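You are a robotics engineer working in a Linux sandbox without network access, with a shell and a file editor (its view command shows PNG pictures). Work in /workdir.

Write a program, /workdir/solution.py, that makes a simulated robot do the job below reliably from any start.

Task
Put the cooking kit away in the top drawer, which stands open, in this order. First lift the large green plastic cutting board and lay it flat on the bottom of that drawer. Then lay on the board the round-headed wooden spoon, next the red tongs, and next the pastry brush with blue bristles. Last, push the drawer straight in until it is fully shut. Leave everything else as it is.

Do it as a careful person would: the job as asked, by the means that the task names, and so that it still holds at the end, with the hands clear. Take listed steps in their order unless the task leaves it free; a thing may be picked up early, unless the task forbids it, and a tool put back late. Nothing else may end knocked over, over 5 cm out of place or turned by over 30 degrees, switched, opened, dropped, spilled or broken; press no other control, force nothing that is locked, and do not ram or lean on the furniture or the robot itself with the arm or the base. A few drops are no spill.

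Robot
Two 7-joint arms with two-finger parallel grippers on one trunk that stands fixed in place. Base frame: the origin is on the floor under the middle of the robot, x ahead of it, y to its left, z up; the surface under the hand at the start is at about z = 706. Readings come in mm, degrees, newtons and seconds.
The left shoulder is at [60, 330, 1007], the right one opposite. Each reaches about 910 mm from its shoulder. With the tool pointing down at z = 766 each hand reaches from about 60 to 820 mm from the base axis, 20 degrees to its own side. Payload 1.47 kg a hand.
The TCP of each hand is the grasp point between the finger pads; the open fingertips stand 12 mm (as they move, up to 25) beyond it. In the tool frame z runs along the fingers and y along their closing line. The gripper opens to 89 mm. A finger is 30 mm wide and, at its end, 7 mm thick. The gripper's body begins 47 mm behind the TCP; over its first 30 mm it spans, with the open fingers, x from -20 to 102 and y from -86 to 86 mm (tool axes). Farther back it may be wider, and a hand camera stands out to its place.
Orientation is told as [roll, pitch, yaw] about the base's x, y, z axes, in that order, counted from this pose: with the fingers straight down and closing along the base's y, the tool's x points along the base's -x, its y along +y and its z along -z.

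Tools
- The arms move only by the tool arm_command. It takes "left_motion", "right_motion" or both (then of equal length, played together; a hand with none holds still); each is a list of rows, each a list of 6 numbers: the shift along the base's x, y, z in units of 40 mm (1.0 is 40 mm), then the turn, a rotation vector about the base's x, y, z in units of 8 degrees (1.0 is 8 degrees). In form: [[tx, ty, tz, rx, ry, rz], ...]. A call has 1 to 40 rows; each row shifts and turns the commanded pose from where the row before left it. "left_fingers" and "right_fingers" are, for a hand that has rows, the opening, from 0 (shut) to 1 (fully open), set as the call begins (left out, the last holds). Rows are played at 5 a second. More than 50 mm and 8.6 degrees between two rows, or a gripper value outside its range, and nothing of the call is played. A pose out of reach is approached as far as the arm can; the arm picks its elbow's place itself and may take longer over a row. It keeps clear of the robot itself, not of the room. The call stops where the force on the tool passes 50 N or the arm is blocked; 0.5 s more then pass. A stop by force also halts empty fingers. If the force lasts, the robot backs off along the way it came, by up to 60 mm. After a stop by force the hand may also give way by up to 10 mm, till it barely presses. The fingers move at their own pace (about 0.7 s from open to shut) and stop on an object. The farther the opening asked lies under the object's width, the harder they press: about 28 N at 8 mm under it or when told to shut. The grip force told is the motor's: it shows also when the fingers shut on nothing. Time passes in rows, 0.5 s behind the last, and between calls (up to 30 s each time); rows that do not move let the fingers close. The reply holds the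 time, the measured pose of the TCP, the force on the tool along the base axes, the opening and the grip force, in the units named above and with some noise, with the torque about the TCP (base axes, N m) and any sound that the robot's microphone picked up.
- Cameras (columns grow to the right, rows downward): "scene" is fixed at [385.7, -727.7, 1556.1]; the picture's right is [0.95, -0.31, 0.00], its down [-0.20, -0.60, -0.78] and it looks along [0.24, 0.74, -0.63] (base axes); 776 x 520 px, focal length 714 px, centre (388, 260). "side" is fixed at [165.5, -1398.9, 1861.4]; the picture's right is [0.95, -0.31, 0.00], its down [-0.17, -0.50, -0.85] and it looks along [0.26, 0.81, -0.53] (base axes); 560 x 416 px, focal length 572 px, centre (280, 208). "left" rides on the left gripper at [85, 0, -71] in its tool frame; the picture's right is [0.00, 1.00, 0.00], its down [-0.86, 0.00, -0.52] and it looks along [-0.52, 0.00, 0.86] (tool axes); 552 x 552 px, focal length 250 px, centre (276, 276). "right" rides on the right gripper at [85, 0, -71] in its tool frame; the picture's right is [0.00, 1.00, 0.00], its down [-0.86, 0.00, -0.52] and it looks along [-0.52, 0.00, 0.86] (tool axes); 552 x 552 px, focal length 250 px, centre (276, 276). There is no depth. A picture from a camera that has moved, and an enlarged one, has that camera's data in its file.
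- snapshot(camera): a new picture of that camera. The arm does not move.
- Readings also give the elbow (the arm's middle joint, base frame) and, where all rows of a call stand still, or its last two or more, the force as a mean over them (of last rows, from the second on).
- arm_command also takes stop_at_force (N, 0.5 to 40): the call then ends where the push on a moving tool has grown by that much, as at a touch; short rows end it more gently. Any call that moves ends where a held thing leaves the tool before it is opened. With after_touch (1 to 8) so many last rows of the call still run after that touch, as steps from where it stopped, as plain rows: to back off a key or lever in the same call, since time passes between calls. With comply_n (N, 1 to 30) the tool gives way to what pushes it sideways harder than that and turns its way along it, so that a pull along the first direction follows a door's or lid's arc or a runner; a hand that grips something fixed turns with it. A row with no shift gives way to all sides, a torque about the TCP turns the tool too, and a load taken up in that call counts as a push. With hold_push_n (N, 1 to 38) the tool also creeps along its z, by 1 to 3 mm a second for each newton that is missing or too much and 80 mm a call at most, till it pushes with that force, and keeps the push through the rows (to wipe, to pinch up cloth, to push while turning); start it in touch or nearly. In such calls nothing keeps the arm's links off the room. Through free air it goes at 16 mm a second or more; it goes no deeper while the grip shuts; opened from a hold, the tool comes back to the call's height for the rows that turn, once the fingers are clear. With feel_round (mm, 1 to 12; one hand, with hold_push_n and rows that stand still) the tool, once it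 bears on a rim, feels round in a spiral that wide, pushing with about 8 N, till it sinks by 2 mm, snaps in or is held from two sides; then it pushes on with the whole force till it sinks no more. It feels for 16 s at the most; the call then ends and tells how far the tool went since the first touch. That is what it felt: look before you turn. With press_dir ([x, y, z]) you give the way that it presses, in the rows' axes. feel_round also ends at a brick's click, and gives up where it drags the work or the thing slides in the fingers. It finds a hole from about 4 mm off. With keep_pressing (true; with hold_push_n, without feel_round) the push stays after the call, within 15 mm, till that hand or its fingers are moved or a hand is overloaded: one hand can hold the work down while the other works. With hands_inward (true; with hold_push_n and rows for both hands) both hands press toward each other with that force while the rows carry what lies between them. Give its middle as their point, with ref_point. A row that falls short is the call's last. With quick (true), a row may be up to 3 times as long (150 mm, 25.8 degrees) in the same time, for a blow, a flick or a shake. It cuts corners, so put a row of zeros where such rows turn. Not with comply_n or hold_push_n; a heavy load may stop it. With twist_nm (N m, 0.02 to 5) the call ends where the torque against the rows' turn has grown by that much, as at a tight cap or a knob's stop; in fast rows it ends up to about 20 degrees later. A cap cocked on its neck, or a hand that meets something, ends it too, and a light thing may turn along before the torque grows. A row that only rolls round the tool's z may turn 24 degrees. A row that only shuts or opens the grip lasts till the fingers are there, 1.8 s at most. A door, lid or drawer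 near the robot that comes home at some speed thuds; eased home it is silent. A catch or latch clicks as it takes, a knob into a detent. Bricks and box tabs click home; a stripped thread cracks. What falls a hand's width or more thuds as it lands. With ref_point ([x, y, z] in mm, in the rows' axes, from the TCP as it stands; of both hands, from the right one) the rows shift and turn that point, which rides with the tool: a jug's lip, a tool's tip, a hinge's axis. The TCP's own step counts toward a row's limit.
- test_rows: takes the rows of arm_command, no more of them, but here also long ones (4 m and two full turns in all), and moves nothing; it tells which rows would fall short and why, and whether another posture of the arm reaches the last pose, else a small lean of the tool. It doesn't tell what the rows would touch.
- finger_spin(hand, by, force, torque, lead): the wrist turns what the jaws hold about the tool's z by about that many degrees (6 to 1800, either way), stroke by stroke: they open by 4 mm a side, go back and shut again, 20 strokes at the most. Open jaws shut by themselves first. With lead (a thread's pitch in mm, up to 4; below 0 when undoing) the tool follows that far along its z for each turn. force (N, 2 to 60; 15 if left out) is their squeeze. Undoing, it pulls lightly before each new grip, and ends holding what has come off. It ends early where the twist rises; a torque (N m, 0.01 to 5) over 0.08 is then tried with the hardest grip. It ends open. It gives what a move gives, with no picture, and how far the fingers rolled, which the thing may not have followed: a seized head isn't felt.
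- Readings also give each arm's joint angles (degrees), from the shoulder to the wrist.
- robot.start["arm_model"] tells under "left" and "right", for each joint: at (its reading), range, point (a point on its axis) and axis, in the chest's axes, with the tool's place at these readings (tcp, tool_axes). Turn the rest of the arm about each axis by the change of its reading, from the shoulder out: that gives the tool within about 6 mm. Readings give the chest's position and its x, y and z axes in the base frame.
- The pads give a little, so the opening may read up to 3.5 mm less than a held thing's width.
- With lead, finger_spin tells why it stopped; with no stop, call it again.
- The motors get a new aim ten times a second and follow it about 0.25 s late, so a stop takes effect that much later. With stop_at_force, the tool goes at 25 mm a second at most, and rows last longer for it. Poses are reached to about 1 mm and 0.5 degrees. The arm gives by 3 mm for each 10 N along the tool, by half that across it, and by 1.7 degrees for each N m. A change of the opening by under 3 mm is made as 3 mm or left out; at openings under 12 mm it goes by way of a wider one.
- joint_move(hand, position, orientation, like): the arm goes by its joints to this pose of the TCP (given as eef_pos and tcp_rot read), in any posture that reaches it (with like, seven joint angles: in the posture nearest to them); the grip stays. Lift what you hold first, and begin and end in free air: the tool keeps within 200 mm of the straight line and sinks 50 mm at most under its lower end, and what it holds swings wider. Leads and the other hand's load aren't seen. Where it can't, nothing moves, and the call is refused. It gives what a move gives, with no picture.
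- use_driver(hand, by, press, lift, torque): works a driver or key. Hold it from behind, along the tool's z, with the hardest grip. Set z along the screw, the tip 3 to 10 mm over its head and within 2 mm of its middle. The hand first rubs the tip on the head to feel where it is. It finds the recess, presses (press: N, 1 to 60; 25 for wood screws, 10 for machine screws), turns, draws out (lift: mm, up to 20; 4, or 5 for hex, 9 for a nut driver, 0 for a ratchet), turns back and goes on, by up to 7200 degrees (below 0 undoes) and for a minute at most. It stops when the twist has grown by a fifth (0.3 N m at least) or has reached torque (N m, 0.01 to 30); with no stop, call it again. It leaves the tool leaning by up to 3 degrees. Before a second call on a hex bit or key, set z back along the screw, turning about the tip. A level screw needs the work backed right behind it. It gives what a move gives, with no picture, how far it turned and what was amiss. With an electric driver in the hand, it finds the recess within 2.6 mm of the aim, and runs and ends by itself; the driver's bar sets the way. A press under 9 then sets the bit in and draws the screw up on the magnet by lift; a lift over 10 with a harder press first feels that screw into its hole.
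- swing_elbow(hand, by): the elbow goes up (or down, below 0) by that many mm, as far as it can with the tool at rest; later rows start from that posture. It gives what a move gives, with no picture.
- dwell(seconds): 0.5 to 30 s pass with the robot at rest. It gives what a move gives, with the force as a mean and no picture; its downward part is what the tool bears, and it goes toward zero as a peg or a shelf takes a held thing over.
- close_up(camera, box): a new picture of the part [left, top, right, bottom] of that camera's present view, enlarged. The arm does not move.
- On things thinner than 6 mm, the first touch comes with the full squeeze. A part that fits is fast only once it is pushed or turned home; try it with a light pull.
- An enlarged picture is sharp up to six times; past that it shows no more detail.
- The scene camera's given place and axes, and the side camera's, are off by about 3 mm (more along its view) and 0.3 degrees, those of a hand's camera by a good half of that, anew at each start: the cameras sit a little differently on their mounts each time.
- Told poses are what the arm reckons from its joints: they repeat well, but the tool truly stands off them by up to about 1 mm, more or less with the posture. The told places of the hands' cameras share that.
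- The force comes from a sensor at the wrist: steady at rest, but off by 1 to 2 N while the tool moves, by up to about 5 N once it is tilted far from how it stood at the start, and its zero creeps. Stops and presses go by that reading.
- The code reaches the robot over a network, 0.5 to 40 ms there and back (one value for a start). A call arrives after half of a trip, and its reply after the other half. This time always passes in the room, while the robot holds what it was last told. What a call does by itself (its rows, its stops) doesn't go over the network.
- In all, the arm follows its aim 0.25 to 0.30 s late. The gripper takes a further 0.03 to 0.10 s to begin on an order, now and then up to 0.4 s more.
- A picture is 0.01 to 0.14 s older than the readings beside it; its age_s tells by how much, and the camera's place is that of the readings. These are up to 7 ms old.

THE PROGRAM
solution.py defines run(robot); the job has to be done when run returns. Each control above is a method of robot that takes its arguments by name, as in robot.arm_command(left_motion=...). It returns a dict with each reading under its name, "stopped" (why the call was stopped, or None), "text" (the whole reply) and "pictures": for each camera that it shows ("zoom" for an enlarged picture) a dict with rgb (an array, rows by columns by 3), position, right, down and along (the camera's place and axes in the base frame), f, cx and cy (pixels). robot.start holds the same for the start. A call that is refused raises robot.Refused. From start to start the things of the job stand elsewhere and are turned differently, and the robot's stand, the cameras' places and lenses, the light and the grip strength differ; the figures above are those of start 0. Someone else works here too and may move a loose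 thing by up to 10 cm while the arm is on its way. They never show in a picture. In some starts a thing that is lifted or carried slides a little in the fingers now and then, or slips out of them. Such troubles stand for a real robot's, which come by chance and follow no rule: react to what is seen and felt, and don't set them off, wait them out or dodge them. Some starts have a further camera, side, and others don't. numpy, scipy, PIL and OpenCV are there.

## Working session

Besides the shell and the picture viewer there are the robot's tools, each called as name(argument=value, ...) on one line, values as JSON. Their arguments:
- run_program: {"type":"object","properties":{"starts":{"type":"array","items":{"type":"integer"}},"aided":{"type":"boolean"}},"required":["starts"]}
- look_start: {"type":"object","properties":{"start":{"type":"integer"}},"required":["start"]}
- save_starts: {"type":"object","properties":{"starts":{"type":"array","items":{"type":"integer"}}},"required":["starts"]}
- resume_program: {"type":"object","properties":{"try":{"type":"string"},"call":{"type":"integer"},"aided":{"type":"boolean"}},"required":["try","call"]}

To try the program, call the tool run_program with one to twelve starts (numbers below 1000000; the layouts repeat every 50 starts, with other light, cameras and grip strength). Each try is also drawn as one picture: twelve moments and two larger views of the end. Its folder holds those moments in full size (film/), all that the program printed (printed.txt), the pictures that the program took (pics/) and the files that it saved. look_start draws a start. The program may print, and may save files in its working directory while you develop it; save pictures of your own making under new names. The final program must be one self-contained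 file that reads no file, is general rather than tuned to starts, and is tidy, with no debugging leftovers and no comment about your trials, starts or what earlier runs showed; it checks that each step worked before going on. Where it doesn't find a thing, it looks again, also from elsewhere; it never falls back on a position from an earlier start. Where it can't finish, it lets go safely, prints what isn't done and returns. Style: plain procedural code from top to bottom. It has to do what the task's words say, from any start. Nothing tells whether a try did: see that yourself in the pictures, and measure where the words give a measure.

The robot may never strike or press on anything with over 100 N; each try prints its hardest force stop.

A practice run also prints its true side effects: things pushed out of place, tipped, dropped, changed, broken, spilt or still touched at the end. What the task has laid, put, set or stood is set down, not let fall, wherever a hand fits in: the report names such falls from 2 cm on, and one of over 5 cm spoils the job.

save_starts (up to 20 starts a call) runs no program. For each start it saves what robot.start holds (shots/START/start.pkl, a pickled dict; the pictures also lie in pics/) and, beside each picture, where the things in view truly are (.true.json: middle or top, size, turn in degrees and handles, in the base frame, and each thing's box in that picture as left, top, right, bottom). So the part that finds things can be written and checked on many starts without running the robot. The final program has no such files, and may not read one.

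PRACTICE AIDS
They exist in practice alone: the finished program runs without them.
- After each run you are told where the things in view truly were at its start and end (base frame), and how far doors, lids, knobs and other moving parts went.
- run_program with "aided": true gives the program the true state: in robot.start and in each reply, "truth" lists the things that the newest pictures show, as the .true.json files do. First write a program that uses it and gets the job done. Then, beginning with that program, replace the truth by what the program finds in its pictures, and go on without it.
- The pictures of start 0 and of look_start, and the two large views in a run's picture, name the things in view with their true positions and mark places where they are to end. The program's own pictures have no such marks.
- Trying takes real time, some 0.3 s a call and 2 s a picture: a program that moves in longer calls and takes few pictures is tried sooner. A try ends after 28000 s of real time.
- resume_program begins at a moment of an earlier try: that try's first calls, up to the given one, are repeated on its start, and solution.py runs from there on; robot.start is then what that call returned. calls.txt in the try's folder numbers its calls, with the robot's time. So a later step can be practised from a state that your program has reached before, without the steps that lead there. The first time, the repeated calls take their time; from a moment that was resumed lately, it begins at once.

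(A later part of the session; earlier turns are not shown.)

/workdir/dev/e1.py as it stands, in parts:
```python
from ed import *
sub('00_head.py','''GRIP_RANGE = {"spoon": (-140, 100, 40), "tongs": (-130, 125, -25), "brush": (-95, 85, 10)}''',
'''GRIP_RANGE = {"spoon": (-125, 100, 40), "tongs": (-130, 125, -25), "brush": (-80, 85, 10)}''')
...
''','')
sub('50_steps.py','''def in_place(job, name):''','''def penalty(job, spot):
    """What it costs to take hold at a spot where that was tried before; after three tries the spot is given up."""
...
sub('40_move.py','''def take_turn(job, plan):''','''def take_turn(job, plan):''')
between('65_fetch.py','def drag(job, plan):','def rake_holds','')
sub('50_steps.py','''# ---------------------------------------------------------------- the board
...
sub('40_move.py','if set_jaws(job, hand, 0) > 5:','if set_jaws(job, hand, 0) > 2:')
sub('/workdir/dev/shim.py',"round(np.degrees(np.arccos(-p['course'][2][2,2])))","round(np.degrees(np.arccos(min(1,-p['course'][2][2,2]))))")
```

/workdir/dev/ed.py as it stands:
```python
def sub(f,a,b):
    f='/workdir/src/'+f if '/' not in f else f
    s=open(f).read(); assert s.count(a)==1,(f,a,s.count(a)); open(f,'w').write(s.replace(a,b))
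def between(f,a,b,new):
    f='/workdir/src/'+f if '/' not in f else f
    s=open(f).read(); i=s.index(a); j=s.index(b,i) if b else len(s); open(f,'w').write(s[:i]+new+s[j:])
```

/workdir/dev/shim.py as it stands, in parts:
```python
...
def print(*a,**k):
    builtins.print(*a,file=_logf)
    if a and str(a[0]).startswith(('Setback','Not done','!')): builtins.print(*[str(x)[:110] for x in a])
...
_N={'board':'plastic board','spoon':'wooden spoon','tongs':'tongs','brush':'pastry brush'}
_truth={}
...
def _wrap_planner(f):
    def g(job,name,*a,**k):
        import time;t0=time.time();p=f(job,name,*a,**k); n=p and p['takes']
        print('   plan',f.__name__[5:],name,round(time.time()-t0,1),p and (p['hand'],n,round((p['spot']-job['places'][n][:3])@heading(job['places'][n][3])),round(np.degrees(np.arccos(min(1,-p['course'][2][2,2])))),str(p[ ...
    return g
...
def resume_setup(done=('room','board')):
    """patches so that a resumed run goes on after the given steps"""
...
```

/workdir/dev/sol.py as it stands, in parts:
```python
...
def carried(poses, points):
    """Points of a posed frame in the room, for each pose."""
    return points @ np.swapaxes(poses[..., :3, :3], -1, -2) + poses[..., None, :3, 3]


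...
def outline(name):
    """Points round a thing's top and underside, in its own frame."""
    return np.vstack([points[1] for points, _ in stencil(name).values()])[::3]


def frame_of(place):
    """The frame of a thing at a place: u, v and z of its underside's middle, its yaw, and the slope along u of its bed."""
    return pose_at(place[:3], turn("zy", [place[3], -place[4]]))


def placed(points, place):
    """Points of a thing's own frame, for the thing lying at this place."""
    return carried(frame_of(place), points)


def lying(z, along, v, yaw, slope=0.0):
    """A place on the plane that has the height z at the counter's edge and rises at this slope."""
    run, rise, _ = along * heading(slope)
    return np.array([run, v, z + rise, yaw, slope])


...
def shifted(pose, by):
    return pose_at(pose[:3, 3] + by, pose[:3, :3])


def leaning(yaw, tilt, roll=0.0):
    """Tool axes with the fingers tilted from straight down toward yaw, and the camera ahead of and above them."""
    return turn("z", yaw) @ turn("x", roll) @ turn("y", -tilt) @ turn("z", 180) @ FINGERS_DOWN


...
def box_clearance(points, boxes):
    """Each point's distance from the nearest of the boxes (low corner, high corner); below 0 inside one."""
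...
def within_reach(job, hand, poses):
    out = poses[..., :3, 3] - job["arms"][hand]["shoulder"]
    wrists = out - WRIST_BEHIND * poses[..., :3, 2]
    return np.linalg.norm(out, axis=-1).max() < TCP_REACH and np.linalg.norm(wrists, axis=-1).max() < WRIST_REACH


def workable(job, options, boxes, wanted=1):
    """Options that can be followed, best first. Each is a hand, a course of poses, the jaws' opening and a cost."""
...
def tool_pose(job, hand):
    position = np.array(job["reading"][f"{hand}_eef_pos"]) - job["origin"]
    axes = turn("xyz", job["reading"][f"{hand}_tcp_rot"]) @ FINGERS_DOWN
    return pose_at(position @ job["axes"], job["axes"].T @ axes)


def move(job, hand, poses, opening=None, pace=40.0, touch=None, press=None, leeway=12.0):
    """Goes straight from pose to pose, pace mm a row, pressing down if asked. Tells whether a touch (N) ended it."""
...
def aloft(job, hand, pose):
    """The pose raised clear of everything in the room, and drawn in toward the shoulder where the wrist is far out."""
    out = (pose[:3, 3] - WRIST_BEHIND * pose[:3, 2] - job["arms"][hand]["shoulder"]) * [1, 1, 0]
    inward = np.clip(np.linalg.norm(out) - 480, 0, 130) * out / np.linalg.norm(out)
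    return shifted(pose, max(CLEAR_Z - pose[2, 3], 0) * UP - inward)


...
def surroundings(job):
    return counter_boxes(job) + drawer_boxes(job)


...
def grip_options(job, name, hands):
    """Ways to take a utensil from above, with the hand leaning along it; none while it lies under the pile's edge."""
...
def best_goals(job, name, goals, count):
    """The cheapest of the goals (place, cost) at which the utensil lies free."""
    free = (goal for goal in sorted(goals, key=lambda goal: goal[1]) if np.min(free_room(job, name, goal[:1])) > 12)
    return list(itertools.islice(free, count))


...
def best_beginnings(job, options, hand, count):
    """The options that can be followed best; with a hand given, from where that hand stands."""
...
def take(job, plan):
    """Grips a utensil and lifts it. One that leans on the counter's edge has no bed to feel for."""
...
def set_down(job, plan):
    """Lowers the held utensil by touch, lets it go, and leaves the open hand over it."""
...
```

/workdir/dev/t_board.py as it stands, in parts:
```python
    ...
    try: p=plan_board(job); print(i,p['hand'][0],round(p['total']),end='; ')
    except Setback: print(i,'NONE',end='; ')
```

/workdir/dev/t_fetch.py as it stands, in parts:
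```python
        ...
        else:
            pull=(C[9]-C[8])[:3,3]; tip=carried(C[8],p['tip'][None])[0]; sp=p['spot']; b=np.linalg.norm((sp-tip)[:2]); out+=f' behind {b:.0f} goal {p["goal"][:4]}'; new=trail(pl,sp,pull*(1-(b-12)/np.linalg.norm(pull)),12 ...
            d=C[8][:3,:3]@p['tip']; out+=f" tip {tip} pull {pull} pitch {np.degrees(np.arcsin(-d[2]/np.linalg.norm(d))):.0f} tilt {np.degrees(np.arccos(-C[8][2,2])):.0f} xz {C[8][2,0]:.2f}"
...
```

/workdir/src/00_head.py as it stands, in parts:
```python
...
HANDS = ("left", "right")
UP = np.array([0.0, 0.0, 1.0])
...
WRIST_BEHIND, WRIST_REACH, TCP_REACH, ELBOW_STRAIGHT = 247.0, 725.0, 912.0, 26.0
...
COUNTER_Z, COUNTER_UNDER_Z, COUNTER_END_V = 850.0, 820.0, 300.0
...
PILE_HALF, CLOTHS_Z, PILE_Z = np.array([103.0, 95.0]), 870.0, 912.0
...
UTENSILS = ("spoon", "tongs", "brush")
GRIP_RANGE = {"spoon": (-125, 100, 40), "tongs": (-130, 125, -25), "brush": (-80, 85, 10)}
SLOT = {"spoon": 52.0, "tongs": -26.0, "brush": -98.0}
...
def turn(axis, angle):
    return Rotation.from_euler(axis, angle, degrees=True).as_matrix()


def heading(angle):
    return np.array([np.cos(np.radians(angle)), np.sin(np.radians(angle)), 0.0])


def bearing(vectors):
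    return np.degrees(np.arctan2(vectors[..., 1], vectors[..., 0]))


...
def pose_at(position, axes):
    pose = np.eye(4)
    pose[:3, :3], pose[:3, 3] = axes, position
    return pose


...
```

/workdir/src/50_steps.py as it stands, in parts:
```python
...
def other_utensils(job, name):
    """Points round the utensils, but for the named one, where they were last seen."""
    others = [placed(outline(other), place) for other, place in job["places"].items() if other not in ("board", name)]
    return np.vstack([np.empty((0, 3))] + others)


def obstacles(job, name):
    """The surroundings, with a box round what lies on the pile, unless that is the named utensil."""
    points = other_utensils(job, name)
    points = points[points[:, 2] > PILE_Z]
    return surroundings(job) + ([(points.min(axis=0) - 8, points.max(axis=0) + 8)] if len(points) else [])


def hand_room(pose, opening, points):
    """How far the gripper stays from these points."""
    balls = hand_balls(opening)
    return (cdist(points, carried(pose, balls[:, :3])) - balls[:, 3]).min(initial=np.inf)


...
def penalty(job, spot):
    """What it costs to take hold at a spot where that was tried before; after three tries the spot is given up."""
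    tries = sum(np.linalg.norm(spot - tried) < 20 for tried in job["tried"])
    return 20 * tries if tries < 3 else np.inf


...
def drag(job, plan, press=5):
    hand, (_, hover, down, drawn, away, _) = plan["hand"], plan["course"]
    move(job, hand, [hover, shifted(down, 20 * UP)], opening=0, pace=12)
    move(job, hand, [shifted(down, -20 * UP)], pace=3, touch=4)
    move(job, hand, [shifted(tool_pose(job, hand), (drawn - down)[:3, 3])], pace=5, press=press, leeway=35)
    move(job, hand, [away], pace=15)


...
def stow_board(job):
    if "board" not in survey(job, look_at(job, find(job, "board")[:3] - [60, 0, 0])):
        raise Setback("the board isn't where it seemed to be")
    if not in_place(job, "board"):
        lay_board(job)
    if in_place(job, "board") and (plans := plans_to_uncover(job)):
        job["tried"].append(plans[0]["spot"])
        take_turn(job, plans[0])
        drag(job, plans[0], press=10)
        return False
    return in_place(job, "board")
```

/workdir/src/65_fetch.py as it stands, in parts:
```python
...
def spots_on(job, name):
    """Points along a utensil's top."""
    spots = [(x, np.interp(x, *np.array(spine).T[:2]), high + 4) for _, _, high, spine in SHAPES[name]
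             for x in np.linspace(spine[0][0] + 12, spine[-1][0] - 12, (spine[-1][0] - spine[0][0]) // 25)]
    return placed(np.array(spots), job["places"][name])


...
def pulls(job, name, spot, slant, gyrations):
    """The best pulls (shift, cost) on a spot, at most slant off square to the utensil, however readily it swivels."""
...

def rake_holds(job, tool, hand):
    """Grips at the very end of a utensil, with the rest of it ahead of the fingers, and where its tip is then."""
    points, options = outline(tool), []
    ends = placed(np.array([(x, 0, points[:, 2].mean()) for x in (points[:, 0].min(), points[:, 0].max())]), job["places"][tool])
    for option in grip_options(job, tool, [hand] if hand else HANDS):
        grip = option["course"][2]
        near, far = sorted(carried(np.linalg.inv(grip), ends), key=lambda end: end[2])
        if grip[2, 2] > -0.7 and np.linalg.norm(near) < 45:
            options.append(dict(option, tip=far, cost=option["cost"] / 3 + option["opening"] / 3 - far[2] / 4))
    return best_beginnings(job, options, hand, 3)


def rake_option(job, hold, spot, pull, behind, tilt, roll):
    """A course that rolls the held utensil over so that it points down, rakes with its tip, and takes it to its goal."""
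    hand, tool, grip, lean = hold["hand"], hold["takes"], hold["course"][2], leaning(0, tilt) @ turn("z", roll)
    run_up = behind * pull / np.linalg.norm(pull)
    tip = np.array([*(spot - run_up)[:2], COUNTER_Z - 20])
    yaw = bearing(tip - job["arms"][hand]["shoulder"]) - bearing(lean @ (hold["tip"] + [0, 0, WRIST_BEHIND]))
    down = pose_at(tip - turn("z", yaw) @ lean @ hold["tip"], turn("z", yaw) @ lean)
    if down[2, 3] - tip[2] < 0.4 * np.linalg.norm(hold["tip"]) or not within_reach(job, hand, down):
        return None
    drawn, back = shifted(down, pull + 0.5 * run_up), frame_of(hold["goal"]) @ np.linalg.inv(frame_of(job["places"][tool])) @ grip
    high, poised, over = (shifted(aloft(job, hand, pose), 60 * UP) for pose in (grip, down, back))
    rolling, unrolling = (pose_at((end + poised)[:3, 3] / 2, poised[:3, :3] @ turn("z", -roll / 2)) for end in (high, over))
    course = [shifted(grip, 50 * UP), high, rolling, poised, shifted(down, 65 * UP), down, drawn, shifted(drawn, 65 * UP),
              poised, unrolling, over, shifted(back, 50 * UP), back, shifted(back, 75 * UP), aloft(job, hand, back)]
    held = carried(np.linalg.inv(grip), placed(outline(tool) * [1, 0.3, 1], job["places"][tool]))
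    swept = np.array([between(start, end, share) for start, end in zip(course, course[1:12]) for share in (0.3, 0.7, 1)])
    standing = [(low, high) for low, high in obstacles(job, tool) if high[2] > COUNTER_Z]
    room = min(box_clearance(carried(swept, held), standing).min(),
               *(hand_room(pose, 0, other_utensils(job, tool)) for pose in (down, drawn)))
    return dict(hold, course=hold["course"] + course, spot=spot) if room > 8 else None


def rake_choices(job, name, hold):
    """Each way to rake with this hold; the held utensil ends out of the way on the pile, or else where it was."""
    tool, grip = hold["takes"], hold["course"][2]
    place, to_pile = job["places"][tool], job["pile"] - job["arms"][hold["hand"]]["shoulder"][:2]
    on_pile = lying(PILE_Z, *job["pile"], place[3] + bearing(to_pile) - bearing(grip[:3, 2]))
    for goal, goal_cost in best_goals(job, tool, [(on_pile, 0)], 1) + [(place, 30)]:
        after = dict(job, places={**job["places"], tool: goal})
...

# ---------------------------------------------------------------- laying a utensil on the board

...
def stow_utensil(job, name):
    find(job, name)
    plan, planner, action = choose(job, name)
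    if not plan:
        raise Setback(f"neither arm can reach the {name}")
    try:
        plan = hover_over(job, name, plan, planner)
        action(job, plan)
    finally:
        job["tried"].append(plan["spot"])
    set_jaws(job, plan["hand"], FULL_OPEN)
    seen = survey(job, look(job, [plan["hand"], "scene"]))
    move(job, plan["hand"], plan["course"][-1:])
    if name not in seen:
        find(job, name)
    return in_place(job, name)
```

```bash
cd /workdir; grep -E " arm |plan rake|Setb|see (tongs|board)" runs/046_start22/log.txt | sed -E 's/q \[.*\]  ?(stopped in row [0-9]+)?/ /; s/ +/ /g' | cut -c1-130 | head -90
```

```text
 see board [ 19.1 42.4 705.5 0.1 0. ] 0.32 err [-50.4 60.1] -89.9 true [-41. -8. 711.] tilt 0 z [705.0, 716.0] @2
 see tongs [ 38.9 -94.3 850. 93. 0. ] 0.84 err [-10.1 0.2] 0.0 true [ 24. -75. 865.] tilt 0 z [850.0, 880.0] @2
 see board [ 19.1 42.2 705.5 0.1 0. ] 0.32 err [-50.2 60.1] -89.9 true [-41. -8. 711.] tilt 0 z [705.0, 716.0] @3
 see tongs [ 38.9 -94.4 850. 93. 0. ] 0.84 err [-10.1 0.2] 0.0 true [ 24. -75. 865.] tilt 0 z [850.0, 880.0] @3
 see board [-42.6 -4.7 705.5 89.9 0. ] 0.57 err [-3.3 -1.6] -0.1 true [-41. -8. 711.] tilt 0 z [705.0, 716.0] @7
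 see tongs [ 37.4 -88.5 850. 93. 0. ] 0.8 err [-4.1 1.3] -0.0 true [ 24. -75. 865.] tilt 0 z [850.0, 880.0] @7
 see board [-41.5 -5.6 705.5 90.1 0. ] 0.59 err [-2.4 -0.5] 0.1 true [-41. -8. 711.] tilt 0 z [705.0, 716.0] @10
 see tongs [ 37.8 -82.9 850. 93.1 0. ] 0.82 err [1.4 0.6] 0.1 true [ 24. -75. 865.] tilt 0 z [850.0, 880.0] @10
 [13] 94s arm l [-125.7 -9.1 760.5] t0 y-64 F [0.4 0. 0.2] w 0.0 22.1 
 [14] 97s arm l [-125.3 -10.4 740.2] t0 y-30 F [ 0.5 -0.1 0.9] w 0.0 21.1 (left hand): the force on the tool changed by as much as
 [15] 101s arm l [-219.8 -5.7 740.3] t1 y-32 F [ 2.3 0.9 10.7] w 0.0 20.9 
 [16] 103s arm l [-228.1 -2.5 807.4] t0 y-90 F [ 0.7 0.1 -0.1] w 0.0 22.1 
 [17] 105s arm l [-227.8 -2.9 874.8] t0 y-91 F [ 0.5 0.5 -0.4] w 0.0 22.0 
 [18] 106s arm l [-293.3 70.9 1060. ] t0 y-78 F [ 0.6 0. -0.3] w 0.0 22.1 
 see board [-123.8 -13.9 705.5 90.7 0. ] 0.65 err [7.9 0.2] 0.7 true [-124. -6. 711.] tilt 0 z [705.0, 716.0] @19
 see tongs [ 38.9 -94.5 850. 93. 0. ] 0.84 err [-10.2 0.2] 0.0 true [ 24. -75. 865.] tilt 0 z [850.0, 880.0] @19
 [21] 113s arm l [-340.1 488.6 1237.1] t35 y-10 F [ 0.4 -0.2 0.7] w 88.9 0.0 
 see board [-125.8 -1.4 705.5 -89.2 0. ] 0.99 err [-4.6 -1.8] 0.8 true [-124. -6. 711.] tilt 0 z [705.0, 716.0] @24
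 see tongs [ 37.7 -80.7 850. 93.1 0. ] 0.73 err [3.6 0.6] 0.1 true [ 24. -75. 865.] tilt 0 z [850.0, 880.0] @24
 see board [-123.8 -13.9 705.5 90.7 0. ] 0.65 err [7.9 0.2] 0.7 true [-124. -6. 711.] tilt 0 z [705.0, 716.0] @25
 see tongs [ 38.9 -94.4 850. 93. 0. ] 0.84 err [-10.2 0.2] 0.0 true [ 24. -75. 865.] tilt 0 z [850.0, 880.0] @25
 plan rake spoon 9.5 ('right', 'tongs', 50, 50, '[-117.8 -68. ]', -83)
 [27] 134s arm r [ 44.6 -192.3 955.1] t50 y94 F [ 0.5 -0.2 1.1] w 88.9 0.0 
 see board [-124.6 -5.4 705.5 90.8 0. ] 0.48 err [-0.6 -0.6] 0.8 true [-124. -6. 711.] tilt 0 z [705.0, 716.0] @29
 see tongs [ 38.1 -83. 850. 93. 0. ] 0.91 err [1.3 0.3] 0.0 true [ 24. -75. 865.] tilt 0 z [850.0, 880.0] @29
 plan rake spoon 8.4 ('right', 'tongs', 53, 50, '[-117.8 -68. ]', -80)
 [30] 146s arm r [ 42.5 -176.4 913. ] t50 y93 F [ 0.1 -0.7 0.3] w 44.3 0.1 
 [31] 148s arm r [ 42.5 -177.3 882.9] t50 y93 F [ 0.4 -0.3 0.3] w 44.3 0.1 
 [32] 150s arm r [ 43.9 -177.5 877.1] t50 y93 F [ 0.8 -0.3 0.7] w 44.3 0.3 (right hand): the force on the tool changed by as much 
 [33] 150s arm r [ 42.4 -177.1 879.2] t50 y92 F [ 0.6 -0.6 0.2] w 44.3 0.0 
 see tongs [ 37.6 -86.9 850. 93.1 0. ] 0.9 err [-2.6 1.1] 0.1 true [ 24. -75. 865.] tilt 0 z [850.0, 880.0] @35
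 [36] 153s arm r [ 42.3 -176.9 879.1] t50 y93 F [ 0.3 -0.1 1.3] w 14.8 26.7 
 [37] 155s arm r [ 43. -177.1 928.7] t50 y93 F [ 0.4 -0.8 -1.6] w 14.8 27.0 
 [38] 164s arm r [ 119.3 -124.6 1118.9] t69 y-3 F [ 0.2 0.4 -1.6] w 14.8 26.8 
 [39] 165s arm r [ 246.5 -94.3 1032.6] t70 y-3 F [-0.3 0.4 -0.9] w 14.8 26.8 
 [40] 169s arm r [246. -96.1 966.9] t70 y-2 F [ 0.4 0.4 -1.1] w 14.8 27.0 
 [41] 176s arm r [ 128.6 -163.3 967. ] t70 y-2 F [ 0.1 0.2 -1.6] w 14.8 27.1 
 [42] 177s arm r [ 128.5 -164.7 1032.9] t70 y-2 F [ 0.1 0.1 -1.7] w 14.8 26.6 
 [43] 185s arm r [114. 72.3 992.2] t51 y22 F [ 1. -0.6 1.7] w 14.8 27.0 
 [44] 187s arm r [112.3 73.5 956.9] t51 y23 F [-0.5 0.1 3.1] w 14.8 26.8 
 [45] 189s arm r [112.9 73.2 936.2] t50 y23 F [-0.2 -0.7 2.4] w 14.8 26.7 (right hand): the force on the tool changed by as much a
 [46] 191s arm r [112.6 72.7 935.8] t48 y23 F [0.1 1.3 1.5] w 43.9 0.0 
 [47] 192s arm r [113.2 72.5 976.1] t50 y23 F [-0.1 0.2 -0.1] w 43.9 0.0 
 [48] 193s arm r [ 113.3 72.8 1016.3] t50 y22 F [0.3 0.1 0. ] w 43.9 0.1 
 [49] 195s arm r [ 113.4 72.5 1015.6] t50 y23 F [ 0.6 0.4 -0.2] w 88.9 0.0 
 see board [-122.5 -14.4 705.5 91.2 0. ] 0.39 err [8.4 1.5] 1.2 true [-124. -6. 711.] tilt 0 z [705.0, 716.0] @51
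 see tongs [198.8 114.2 912. 24.9 0. ] 0.63 err [-0.9 2.8] -0.1 true [204. 129. 921.] tilt 2 z [902.0, 940.0] @51
 [52] 199s arm r [ 7.1 28.5 1060.4] t50 y23 F [ 0.5 0.1 -0.3] w 88.9 0.1 
 see board [-64.5 45.2 705.5 0.7 0. ] 0.41 err [-51.2 59.5] -89.3 true [-124. -6. 711.] tilt 0 z [705.0, 716.0] @53
 see tongs [200. 106.6 912. 25.2 0. ] 0.9 err [-3.1 -4.6] 0.2 true [204. 129. 921.] tilt 2 z [902.0, 940.0] @53
 plan rake spoon 8.6 ('left', 'tongs', 92, 60, '[-52.8 -30.5]', -63)
 [56] 219s arm l [ 50. 45.5 1015.2] t60 y25 F [0.4 0.5 0.7] w 88.9 0.1 
 see board [-64.6 44.9 705.5 0.6 0. ] 0.38 err [-50.9 59.4] -89.4 true [-124. -6. 711.] tilt 0 z [705.0, 716.0] @58
 see tongs [198.8 109.2 912. 24.8 0. ] 0.86 err [-3. -1.7] -0.2 true [204. 129. 921.] tilt 2 z [902.0, 940.0] @58
 plan rake spoon 6.4 ('left', 'tongs', 94, 60, '[-77.1 -44.5]', -71)
 [59] 231s arm l [ 67.7 48.4 973.6] t60 y24 F [0.6 0.8 0.7] w 31.7 0.1 
 [60] 232s arm l [ 67.9 49.2 942.9] t60 y25 F [0.5 0.5 0.8] w 31.7 0.1 
 [61] 234s arm l [ 68. 48.9 931.3] t60 y25 F [0.3 0.9 0.7] w 31.7 0.0 
 [62] 235s arm l [ 67.7 48.5 936.1] t60 y25 F [0.5 0.6 0.9] w 31.7 0.0 
 see tongs [200.7 111. 912. 24.4 0. ] 0.86 err [-0.6 -0.9] -0.6 true [204. 129. 921.] tilt 2 z [902.0, 940.0] @64
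 [65] 238s arm l [ 67.8 48.6 936.1] t60 y25 F [0.5 0.6 1. ] w 15.1 26.4 
 [66] 240s arm l [ 68.1 48.2 989.1] t60 y24 F [0.3 0.9 0.7] w 0.0 22.4 (left hand): the held thing left the tool; the commanded po
Setback: stopped in row 7 (left hand): the held thing left the tool; the commanded pose is now the measured one.
 [67] 241s arm l [ 68.1 48.1 988.8] t60 y24 F [0.3 0.7 0.7] w 0.0 21.3 
 [68] 243s arm l [ 68.1 48.1 988.8] t60 y24 F [0.4 0.8 0.7] w 32.0 0.1 
 [69] 245s arm l [ 67.9 48.6 1048.7] t60 y24 F [0.5 0.6 0.5] w 32.0 0.0 
 [70] 246s arm l [ -25.3 138.6 1060.3] t60 y24 F [0.5 0.5 1.4] w 32.0 0.1 
 see board [-123.5 -14. 705.5 90.6 0. ] 0.51 err [8. 0.5] 0.6 true [-124. -6. 711.] tilt 0 z [705.0, 716.0] @71
 see tongs [201.8 103.7 912. 28. 0. ] 0.91 err [-2. -4.9] 1.0 true [204. 126. 921.] tilt 2 z [902.0, 941.0] @71
 plan rake spoon 8.2 ('left', 'tongs', 91, 60, '[-52.8 -30.5]', -59)
 [73] 260s arm l [ 49.9 40. 1013.6] t60 y25 F [0.4 0.6 0.3] w 88.9 0.0 
 see board [-64.5 45.4 705.5 0.7 0. ] 0.39 err [-51.4 59.5] -89.3 true [-124. -6. 711.] tilt 0 z [705.0, 716.0] @75
 see tongs [199.7 106.6 912. 27.4 0. ] 0.86 err [-2.6 -1.3] 0.4 true [204. 126. 921.] tilt 2 z [902.0, 941.0] @75
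 plan rake spoon 4.8 ('left', 'tongs', 77, 60, '[-52.8 -30.5]', -61)
 [76] 270s arm l [ 72.2 40.1 974.8] t60 y27 F [0.6 0.9 1.5] w 31.7 0.0 
 [77] 272s arm l [ 71.9 40.3 942.3] t60 y27 F [0.2 0.6 0.9] w 31.7 0.1 
 [78] 274s arm l [ 72. 39.8 932.8] t60 y28 F [-0.1 0.6 3.6] w 31.7 0.1 
 [79] 275s arm l [ 71.4 40.1 933.5] t60 y28 F [0.7 0.2 1.7] w 31.7 0.1 
 see tongs [200.1 106.8 912. 27.1 0. ] 0.88 err [-2.2 -1.4] 0.1 true [204. 126. 920.] tilt 2 z [901.0, 940.0] @81
 [82] 278s arm l [ 71.4 40. 934.6] t60 y28 F [0.4 0. 2.4] w 15.1 27.2 
 [83] 280s arm l [ 71.9 40.8 983.1] t60 y27 F [0.6 0.8 1.4] w 0.0 22.1 (left hand): the held thing left the tool; the commanded po
Setback: stopped in row 7 (left hand): the held thing left the tool; the commanded pose is now the measured one.
 [84] 281s arm l [ 71.9 40.8 983.1] t60 y27 F [0.5 0.8 1.4] w 0.0 21.5 
 [85] 283s arm l [ 71.9 40.8 983.1] t60 y27 F [0.5 0.8 1.4] w 32.0 0.0 
 [86] 284s arm l [ 71.7 40. 1042.6] t60 y27 F [0.3 0.5 0.8] w 32.0 0.1 
 [87] 287s arm l [ -20.7 132.8 1060.6] t60 y27 F [0. 0.6 1.2] w 32.0 0.1 
 see board [-123.5 -13.9 705.5 90.6 0. ] 0.51 err [7.9 0.5] 0.6 true [-124. -6. 711.] tilt 0 z [705.0, 716.0] @88
 see tongs [205.6 103.3 912. 28.6 0. ] 0.91 err [-3.7 -4.4] 0.6 true [209. 126. 921.] tilt 2 z [901.0, 941.0] @88
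 plan rake spoon 7.5 ('right', 'tongs', 89, 60, '[-117.8 -68. ]', -99)
 [90] 303s arm l [-339.9 488.1 1236.7] t35 y-10 F [0.2 0.5 0.9] w 88.9 0.0 
```

View /workdir/runs/046_start22/film.png

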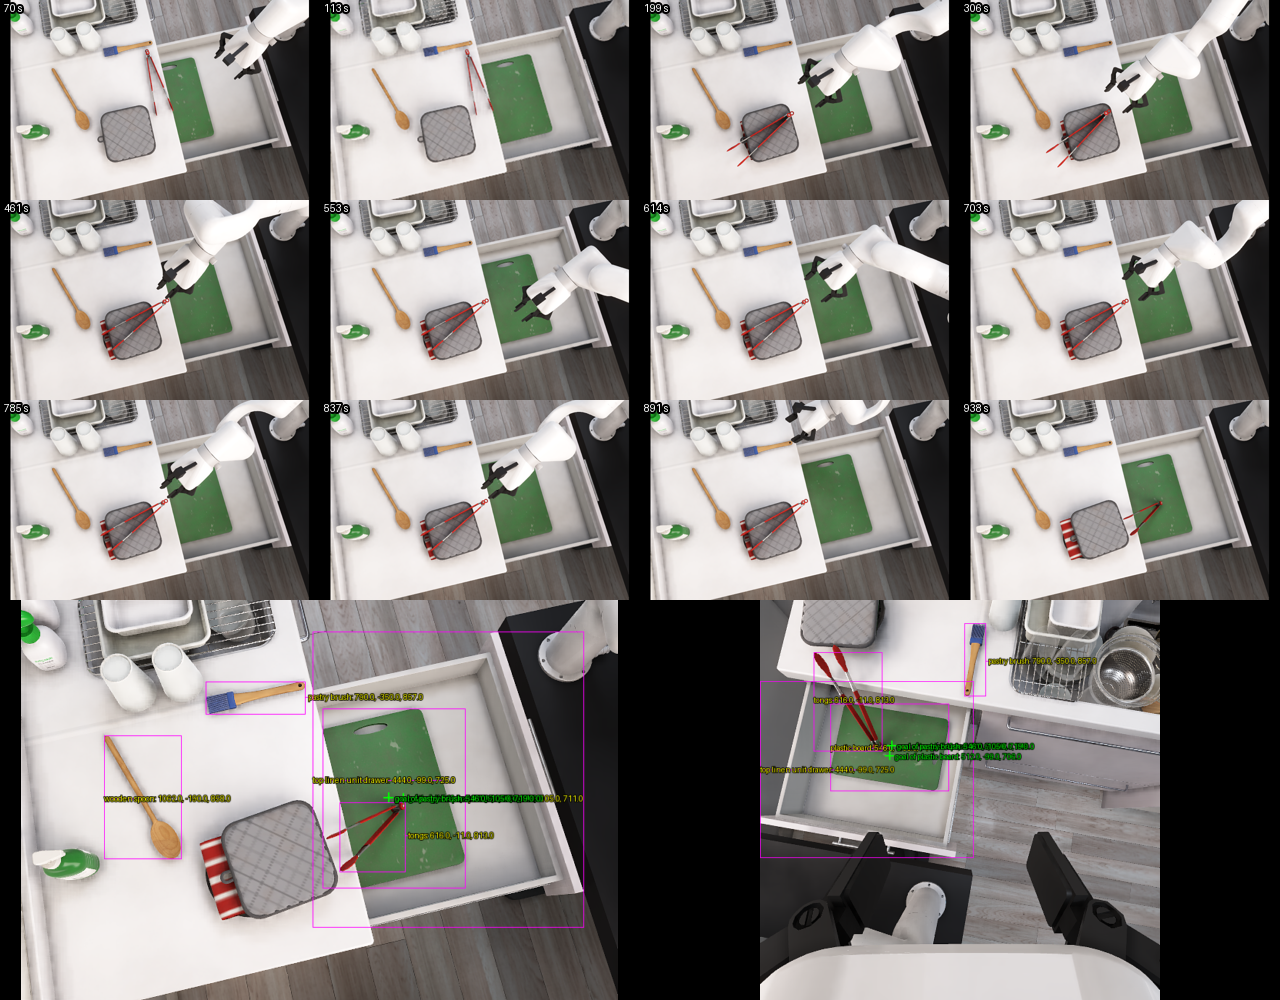

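```bash
cd /workdir; grep -n "Done: lay the board" -B6 runs/044_start16/log.txt | cut -c1-60; cat > dev/x13.py <<'E'

STEPS={k:STEPS[k] for k in ("room","board","spoon")}
ATTEMPTS=2
_rake=rake
def rake(job,plan):
    g=globals(); m0=g['move']; tool=plan['takes']; hand=plan['hand']
    f0=[]
    def mv(job,hand,poses,**k):
        r=m0(job,hand,poses,**k)
        if 'load' in job:
            job['robot'].snapshot(camera='scene'); t=_truth[_N[tool]]; c=(t['centre']-job['origin'])@job['axes']; p=tool_pose(job,hand)
            s=(_truth[_N['spoon']]['centre']-job['origin'])@job['axes']
            print('   TOOL in hand',(c-p[:3,3])@p[:3,:3],'z',t['foot_top_z'],'planned tip',carried(p,plan['tip'][None])[0],'spoon',s[:2])
        return r
    print('   tip',plan['tip'],'spot',plan['spot'])
    g['move']=mv
    try: _rake(job,plan)
    finally: g['move']=m0
resume_setup()
E
./mk dev/x13.py
```

```text
33-  [32] 66s joi l [-198.6   16.  1061.1] t30 y-35 F [0.5 0
34-  [33] 68s arm l [-198.6   16.3 1060.9] t30 y-35 F [ 0.1 
35-      see board [-140.6   -0.8  705.5   89.4    0. ] 0.99
36-      see spoon [382.9 -91.6 850.   -8.1   0. ] 0.98 err 
37-      see tongs [ 241.  -186.9  850.   176.1    0. ] 0.86
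38-      see brush [  82.8 -292.2  850.    15.4    0. ] 0.97
39:Done: lay the board in the drawer.
1612 solution.py
```

resume_program(try="044_start16", call=35, aided=true)

```text
start 16: the program ran to its end; ended at 262 s after 77 calls; force stops 0; side effects: none; picture: runs/047_start16/film.png
truly, at the start (base frame, mm): plastic board middle [920.0, 110.0, 917.0], turned -90.0 degrees; top linen unit drawer inside top [563.0, 1.0, 706.0], turned -90.0 degrees; wooden spoon middle [1103.0, -91.0, 858.0], turned -8.0 degrees; tongs middle [949.0, -200.0, 865.0], turned 176.0 degrees; pastry brush middle [800.0, -293.0, 856.0], turned 15.0 degrees; top linen unit drawer middle [495.0, 1.0, 725.0], slid to 450.0 (shut 0.0, open 495.0)
truly, at the end (base frame, mm): plastic board middle [571.0, -1.0, 711.0], turned -91.0 degrees; top linen unit drawer inside top [563.0, 1.0, 706.0], turned -90.0 degrees; wooden spoon middle [1094.0, -136.0, 858.0], turned 21.0 degrees; tongs middle [908.0, 100.0, 923.0], turned 167.0 degrees; pastry brush middle [800.0, -293.0, 856.0], turned 15.0 degrees; top linen unit drawer middle [496.0, 1.0, 725.0], slid to 449.9 (shut 0.0, open 495.0)
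truly, parts that move: top linen unit drawer slides from 0 (shut) to 495 (open) mm: 450 at the start, 449.9 to 450 on the way, 449.9 at the end; soap dispenser pump slides from 0 (shut) to 13 (open) mm: -0 at the start, -0 to -0 on the way, -0 at the end
Not done: lay the spoon on the board.
```

resume_program(try="026_start22", call=37, aided=true)

```text
start 22: the program ran to its end; ended at 189 s after 52 calls; force stops 0; side effects: none; picture: runs/048_start22/film.png
truly, at the start (base frame, mm): plastic board middle [870.0, 10.0, 917.0], turned -90.0 degrees; top linen unit drawer inside top [513.0, -99.0, 706.0], turned -90.0 degrees; wooden spoon middle [1064.0, -189.0, 858.0], turned 110.0 degrees; tongs middle [694.0, -174.0, 865.0], turned 93.0 degrees; pastry brush middle [790.0, -350.0, 857.0], turned 0.0 degrees; top linen unit drawer middle [445.0, -99.0, 725.0], slid to 450.0 (shut 0.0, open 495.0)
truly, at the end (base frame, mm): plastic board middle [534.0, -99.0, 711.0], turned -90.0 degrees; top linen unit drawer inside top [513.0, -99.0, 706.0], turned -90.0 degrees; wooden spoon middle [894.0, -259.0, 858.0], turned 143.0 degrees; tongs middle [878.0, 27.0, 921.0], turned 24.0 degrees; pastry brush middle [790.0, -350.0, 857.0], turned 0.0 degrees; top linen unit drawer middle [445.0, -99.0, 725.0], slid to 450.0 (shut 0.0, open 495.0)
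truly, parts that move: top linen unit drawer slides from 0 (shut) to 495 (open) mm: 450 at the start, 450 to 450 on the way, 450 at the end; second linen unit drawer slides from 0 (shut) to 495 (open) mm: 0 at the start, 0 to 0 on the way, 0 at the end; soap dispenser pump slides from 0 (shut) to 13 (open) mm: -0 at the start, -0 to -0 on the way, -0 at the end
Not done: lay the spoon on the board.
```

```bash
cd /workdir; for r in 047_start16 048_start22; do grep -E " arm |plan rake|Setb|TOOL|   tip" runs/$r/log.txt | sed -E 's/q \[.*\]  ?(stopped in row [0-9]+)?/ /; s/ +/ /g' | grep -E -B1 "TOOL|tip" | grep -v "^--"| cut -c1-125; done
```

```text
 plan rake spoon 11.6 ('right', 'tongs', -48, 60, '[-96.2 -96.2]', -72)
 tip [109.7 -0. 213.9] spot [295. -82.2 863. ]
 [16] 124s arm r [ 135.3 -180.1 926.5] t60 y-4 F [ 0.2 0.6 -0.9] w 8.4 28.5 
 TOOL in hand [22.8 -3.4 99.8] z [850.0, 943.0] planned tip [ 374.7 -198. 913.7] spoon [383. -92.]
 [19] 134s arm r [ 152. -153. 1028.4] t70 y4 F [ 0.9 0.7 -1.6] w 8.4 27.4 
 TOOL in hand [ 22.5 -1.3 100.1] z [907.0, 1055.0] planned tip [325.7 -52.7 895.8] spoon [383. -92.]
 [21] 138s arm r [ 150.8 -151.7 973.4] t71 y4 F [ 0.5 0.9 -0.7] w 8.4 27.5 (right hand): the force on the tool changed by as 
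 TOOL in hand [ 21.6 0.8 101. ] z [860.0, 998.0] planned tip [326.1 -50.7 843.5] spoon [386. -89.]
 [23] 144s arm r [ 55.1 -247.9 973.9] t70 y4 F [ 0.9 1.1 -1.5] w 8.4 27.9 
 TOOL in hand [ 21.6 -0.4 100.8] z [855.0, 999.0] planned tip [ 228.1 -147.5 840.5] spoon [385. -91.]
 [25] 146s arm r [ 54.9 -249.5 1027.6] t70 y4 F [ 0.9 0.5 -2. ] w 8.4 28.1 
 TOOL in hand [ 22. -0.2 100.9] z [910.0, 1053.0] planned tip [ 228.4 -148.4 895.4] spoon [385. -91.]
 [27] 154s arm r [108. 62.5 988.6] t60 y27 F [ 0.2 0.9 -2.8] w 8.0 27.9 
 TOOL in hand [ 20.6 -2.4 100.9] z [904.0, 1008.0] planned tip [321.8 171.7 976.7] spoon [385. -91.]
 [29] 156s arm r [107.2 61.7 953.4] t60 y27 F [ 0.5 1.1 -2. ] w 8.4 28.0 
 TOOL in hand [31.7 -2.4 99.4] z [898.0, 965.0] planned tip [321.3 170.5 941.1] spoon [385. -91.]
 [31] 158s arm r [108.4 61.2 936.6] t60 y27 F [ 0.6 0.8 -1.1] w 8.0 27.3 (right hand): the force on the tool changed by as mu
 TOOL in hand [38.7 -3.1 96.9] z [902.0, 943.0] planned tip [322.3 170.4 925.5] spoon [385. -91.]
 plan rake spoon 5.5 ('left', 'tongs', -19, 60, '[-96.2 -96.2]', -75)
 tip [124.3 0. 239.1] spot [329.3 -81.5 863. ]
 [53] 215s arm l [ 84.2 51.5 988. ] t60 y29 F [-0.6 -0.5 -1.3] w 6.8 19.0 
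 TOOL in hand [ 52.4 0.2 121.8] z [952.0, 993.0] planned tip [320.9 179.7 975.1] spoon [385. -91.]
 [56] 224s arm l [ 134.6 -24.7 1045.4] t70 y-33 F [-0.2 -0.8 -0.2] w 6.8 18.5 
 TOOL in hand [ 49.5 -2.6 122. ] z [890.0, 1059.0] planned tip [357.8 -51.1 896.8] spoon [385. -91.]
 [58] 228s arm l [135.9 -24.3 991.8] t71 y-34 F [ 0.3 -0.5 -0.2] w 6.8 18.0 (left hand): the force on the tool changed by as 
 TOOL in hand [ 48.6 3.1 122.7] z [847.0, 1006.0] planned tip [359.8 -53.2 844.7] spoon [386. -92.]
 [60] 234s arm l [ 41.8 -119.6 992. ] t70 y-33 F [0.1 0.5 0.8] w 7.2 18.9 
 TOOL in hand [ 48.9 3.2 123. ] z [847.0, 1005.0] planned tip [ 264.8 -146. 843.1] spoon [ 374. -137.]
 [62] 236s arm l [ 39. -121.2 1042.8] t70 y-33 F [-0.1 -0.3 -0.7] w 6.8 18.6 
 TOOL in hand [ 49.1 -0.1 122.8] z [891.0, 1056.0] planned tip [ 261.6 -148.7 893.5] spoon [ 374. -137.]
 [64] 244s arm l [ 70. 142.8 988.5] t60 y-14 F [-0.2 -0.4 -1.8] w 6.8 18.3 
 TOOL in hand [ 48. -1.6 123.1] z [943.0, 994.0] planned tip [330.9 76.1 977.5] spoon [ 374. -137.]
 [66] 246s arm l [ 70.9 142.1 954.3] t60 y-14 F [-0.2 -0.2 -0.7] w 6.8 18.7 
 TOOL in hand [ 47.3 -2.5 123.4] z [909.0, 960.0] planned tip [331.7 75. 943.3] spoon [ 374. -137.]
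 [68] 248s arm l [ 72. 141.1 941.2] t61 y-14 F [ 0.3 -0.8 -0.1] w 6.8 18.3 (left hand): the force on the tool changed by as m
 TOOL in hand [ 49.9 -1.6 123.1] z [902.0, 946.0] planned tip [332.9 74.4 931.6] spoon [ 374. -137.]
 plan rake spoon 8.4 ('right', 'tongs', 54, 50, '[-117.8 -68. ]', -78)
 tip [137.3 -0. 185.5] spot [363. -12.5 863. ]
 [15] 114s arm r [ 42.1 -179.1 929.5] t50 y93 F [ 0.5 -0.5 -1.4] w 15.1 26.9 
 TOOL in hand [57.1 2.2 88.1] z [900.0, 931.0] planned tip [ 30.5 50.9 914.3] spoon [394. -90.]
 [18] 124s arm r [ 246.6 -95.1 1032.4] t70 y-3 F [ 0. 0.4 -1.5] w 15.1 27.4 
 TOOL in hand [56. 0.6 89.3] z [881.0, 1062.0] planned tip [399.6 9.1 894.6] spoon [394. -90.]
 [20] 127s arm r [246.2 -95.8 997.6] t70 y-2 F [ 0. 0.5 -1.1] w 15.1 26.5 (right hand): the force on the tool changed by as m
 TOOL in hand [56.1 1.2 90.2] z [850.0, 1027.0] planned tip [400. 9. 861.2] spoon [394. -90.]
 [22] 133s arm r [ 129. -162.1 998.5] t70 y-3 F [-0.1 0.5 -0.5] w 15.1 27.2 
 TOOL in hand [55.7 1.3 89.3] z [850.0, 1028.0] planned tip [282.8 -58.3 861.2] spoon [ 336. -131.]
 [24] 135s arm r [ 128.5 -163.9 1032.9] t70 y-3 F [-0.3 0.2 -1.2] w 15.1 27.4 
 TOOL in hand [55.6 1. 89.2] z [883.0, 1062.0] planned tip [281.7 -60. 895.1] spoon [ 334. -134.]
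 [26] 142s arm r [113.2 72.7 991.7] t50 y22 F [-0.2 0.1 -1. ] w 15.1 27.0 
 TOOL in hand [52.8 4.4 92.9] z [951.0, 994.0] planned tip [325.9 161.2 978.9] spoon [ 334. -134.]
 [28] 144s arm r [112.6 72.7 954.2] t50 y23 F [ 0.1 0. -1.2] w 15.1 26.8 
 TOOL in hand [52.6 4.7 92.6] z [912.0, 957.0] planned tip [324.9 162. 940.2] spoon [ 334. -134.]
 [30] 147s arm r [114.2 72.7 939. ] t51 y23 F [-0.4 0. 0.4] w 15.1 26.5 (right hand): the force on the tool changed by as muc
 TOOL in hand [53. 4.4 91.3] z [902.0, 942.0] planned tip [326.7 161.9 927.4] spoon [ 334. -134.]
```

```bash
cd /workdir/dev; cat > e3.py <<'E'
from ed import *
sub('00_head.py','"tongs": (-130, 125, -25)','"tongs": (-100, 125, -25)')
sub('50_steps.py','''    move(job, hand, [hover, shifted(down, 20 * UP)], opening=0, pace=12)
''','''    job["tried"].append(plan["spot"])
    move(job, hand, [hover, shifted(down, 20 * UP)], opening=0, pace=12)
''')
sub('50_steps.py','''        job["tried"].append(plans[0]["spot"])
''','')
sub('65_fetch.py','''    finally:
        job["tried"].append(plan["spot"])
''','''    except Setback:
        job["tried"].append(plan["spot"])
        raise
''')
between('65_fetch.py','def rake_holds','# ---------------------------------------------------------------- laying','''def rake_holds(job, tool, hand):
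    """Grips at the very end of a utensil, with the rest of it ahead of the fingers, and where its tip is then."""
    points, options = outline(tool), []
    ends = np.array([(x, 0, points[:, 2].mean()) for x in (points[:, 0].min(), points[:, 0].max())])
    for option in grip_options(job, tool, [hand] if hand else HANDS):
        grip = option["course"][2]
        near, far = sorted(carried(np.linalg.inv(grip), placed(ends, job["places"][tool])), key=lambda end: end[2])
        if grip[2, 2] > -0.7 and np.linalg.norm(near) < 45:
            options.append(dict(option, tip=far, cost=option["cost"] / 3 + option["opening"] / 3 - far[2] / 4))
    return best_beginnings(job, options, hand, 3)


def rake_option(job, hold, aim, pull, behind, lean):
    """A course that rolls the held utensil over so that it points down, rakes with its tip, and takes it to its goal."""
    hand, tool, grip = hold["hand"], hold["takes"], hold["course"][2]
    run_up = behind * pull / np.linalg.norm(pull)
    tip, axes = np.array([*(aim - run_up)[:2], COUNTER_Z]), leaning(0, lean[0]) @ turn("z", lean[1])
    yaw = bearing(tip - job["arms"][hand]["shoulder"]) - bearing(axes @ (hold["tip"] + [0, 0, WRIST_BEHIND]))
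    down = pose_at(tip - turn("z", yaw) @ axes @ hold["tip"], turn("z", yaw) @ axes)
    if not within_reach(job, hand, down):
        return None
    drawn = shifted(down, pull + run_up)
    back = frame_of(hold["goal"]) @ np.linalg.inv(frame_of(job["places"][tool])) @ grip
    high, poised, over = (shifted(aloft(job, hand, pose), 60 * UP) for pose in (grip, down, back))
    rolling, unrolling = (pose_at((end + poised)[:3, 3] / 2, poised[:3, :3] @ turn("z", -lean[1] / 2))
                          for end in (high, over))
    course = [shifted(grip, 50 * UP), high, rolling, poised, shifted(down, 45 * UP), down, drawn,
              shifted(drawn, 45 * UP), poised, unrolling, over, shifted(back, 50 * UP), back, shifted(back, 75 * UP),
              aloft(job, hand, back)]
    held = carried(np.linalg.inv(grip), placed(outline(tool) * [1, 0.3, 1], job["places"][tool]))
    swept = np.array([between(*leg, share) for leg in zip(course, course[1:12]) for share in (0.3, 0.7, 1)])
    standing = [(low, high) for low, high in obstacles(job, tool) if high[2] > COUNTER_Z]
    room = min(box_clearance(carried(swept, held), standing).min(),
               *(hand_room(pose, 0, other_utensils(job, tool)) for pose in (down, drawn)))
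    return dict(hold, course=hold["course"] + course, aim=aim) if room > 12 else None


def rake_choices(job, name, hold):
    """Each way to rake with this hold, steeply for choice; the tool ends out of the way on the pile, or where it was."""
    tool, grip = hold["takes"], hold["course"][2]
    place, to_pile = job["places"][tool], job["pile"] - job["arms"][hold["hand"]]["shoulder"][:2]
    on_pile = lying(PILE_Z, *job["pile"], place[3] + bearing(to_pile) - bearing(grip[:3, 2]))
    steepness = {(tilt, roll): -(leaning(0, tilt) @ turn("z", roll) @ hold["tip"])[2] / np.linalg.norm(hold["tip"])
                 for tilt in (50, 60, 70, 80) for roll in (-175, -150, -125, 125, 150, 175)}
    for goal, goal_cost in best_goals(job, tool, [(on_pile, 0)], 1) + [(place, 30)]:
        after = dict(job, places={**job["places"], tool: goal})
        strokes = [(aim, *pull) for aim in spots_on(job, name) for pull in pulls(after, name, aim, 40, (105, 140))[:2]]
        for (aim, pull, cost), behind, lean in itertools.product(strokes, (36, 24), steepness):
            cost += hold["total"] + goal_cost + penalty(job, aim) - behind - 120 * steepness[lean]
            if steepness[lean] > 0.45:
                yield dict(hold, goal=goal, cost=cost), aim, pull, behind, lean


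def plan_rake(job, name, hand=None):
    """The best way to rake a utensil nearer with another one."""
    tools = [tool for tool, place in job["places"].items()
             if tool not in (name, "board") and place[2] in (COUNTER_Z, PILE_Z)]
    holds = [hold for tool in tools for hold in rake_holds(job, tool, hand)]
    choices = sorted((choice for hold in holds for choice in rake_choices(job, name, hold)), key=lambda c: c[0]["cost"])
    for first in range(0, len(choices), 600):
        options = filter(None, (rake_option(job, *choice) for choice in choices[first:first + 600]))
        if plans := workable(job, options, surroundings(job)):
            return plans[0]
    return None


def rake(job, plan):
    """Rakes once. The tool may have sagged in the jaws, so its tip is set on the counter by touch."""
    hand, (high, rolling, poised, above, down, drawn, up) = plan["hand"], plan["course"][4:11]
    take(job, plan)
    job["tried"].append(plan["aim"])
    move(job, hand, [high, rolling, poised, above], pace=25)
    move(job, hand, [shifted(down, -60 * UP)], pace=4, touch=3)
    move(job, hand, [shifted(tool_pose(job, hand), (drawn - down)[:3, 3] + UP)], pace=5, touch=12)
    move(job, hand, [up], pace=12)
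    move(job, hand, plan["course"][11:-3], pace=25)
    set_down(job, plan)


''')
sub('/workdir/dev/shim.py',"round((p['spot']-job['places'][n][:3])@heading(job['places'][n][3]))","round((p['spot']-job['places'][n][:3])@heading(job['places'][n][3])),*([round((p['aim']-job['places'][name][:3])@heading(job['places'][name][3])),round(np.degrees(np.arcsin(-(p['course'][8][:3,:3]@p['tip'])[2]/np.linalg.norm(p['tip']))))] if 'aim' in p else [])")
sub('/workdir/dev/t_fetch.py',"sp=p['spot']; b=","sp=p['aim']; out+=f' aim {(sp-pl[:3])@heading(pl[3]):.0f}'; b=")
sub('/workdir/dev/x13.py',"plan['spot']","plan['aim']")
E
python3 e3.py; cd ..; ./mk; cd dev; (OMP_NUM_THREADS=1 python3 t_fetch.py 16:spoon 22:spoon > /tmp/a1 2>&1 & OMP_NUM_THREADS=1 python3 t_fetch.py 18:spoon > /tmp/a2 2>&1; wait); cat /tmp/a1 /tmp/a2 | sed -E 's/ +/ /g'
```

```text
1602 solution.py
16:spoon
 plan_rake right tongs x110 t60 c-171 12s aim -113 behind 36 goal [200. 109. 912. 207.1] tip [296.6 -50.8 850. ] pull [-106.8 -106.8 0. ] pitch 57 tilt 60 xz -0.86 -> [ 291.4 -140.8 850. 13. ]
 plan_carry right spoon x-125 t40 c76 2s -> [-78. 0. 716.5 90. ]
22:spoon
 plan_rake right tongs x-100 t50 c-173 9s aim 88 behind 36 goal [200. 109. 912. 22.8] tip [395.1 10.5 850. ] pull [-130.8 -75.5 0. ] pitch 50 tilt 70 xz -0.81 -> [ 319.7 -129.3 850. 138.4]
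 plan_drag right spoon x138 t55 c-31 1s pull [-111.1 -29.8 0. ] -> [ 227.3 -132. 850. 152.1]
 plan_carry right spoon x40 t40 c24 1s -> [-78. 0. 716.5 90. ]
18:spoon
 plan_rake right tongs x125 t60 c-120 9s aim -88 behind 36 goal [ 200. 109. 912. -154.3] tip [ 465.8 -112.6 850. ] pull [-151. 0. 0.] pitch 43 tilt 70 xz -0.81 -> [326. -27.9 850. 74.6]
 plan_drag right spoon x-138 t68 c95 1s pull [-37.5 -65. 0. ] -> [294.8 -94.7 850. 71.9]
 plan_drag right spoon x-138 t55 c54 1s pull [-20. 34.6 0. ] -> [285.3 -64. 850. 67.2]
 plan_drag right spoon x-138 t40 c24 1s pull [-34.6 -20. 0. ] -> [258.5 -87.6 850. 63.7]
 plan_drag right spoon x-138 t40 c23 1s pull [-40. 0. 0.] -> [229.9 -93.9 850. 58.3]
 plan_drag right spoon x-113 t40 c37 2s pull [-38.6 -10.4 0. ] -> [ 197.5 -108.4 850. 54.5]
```

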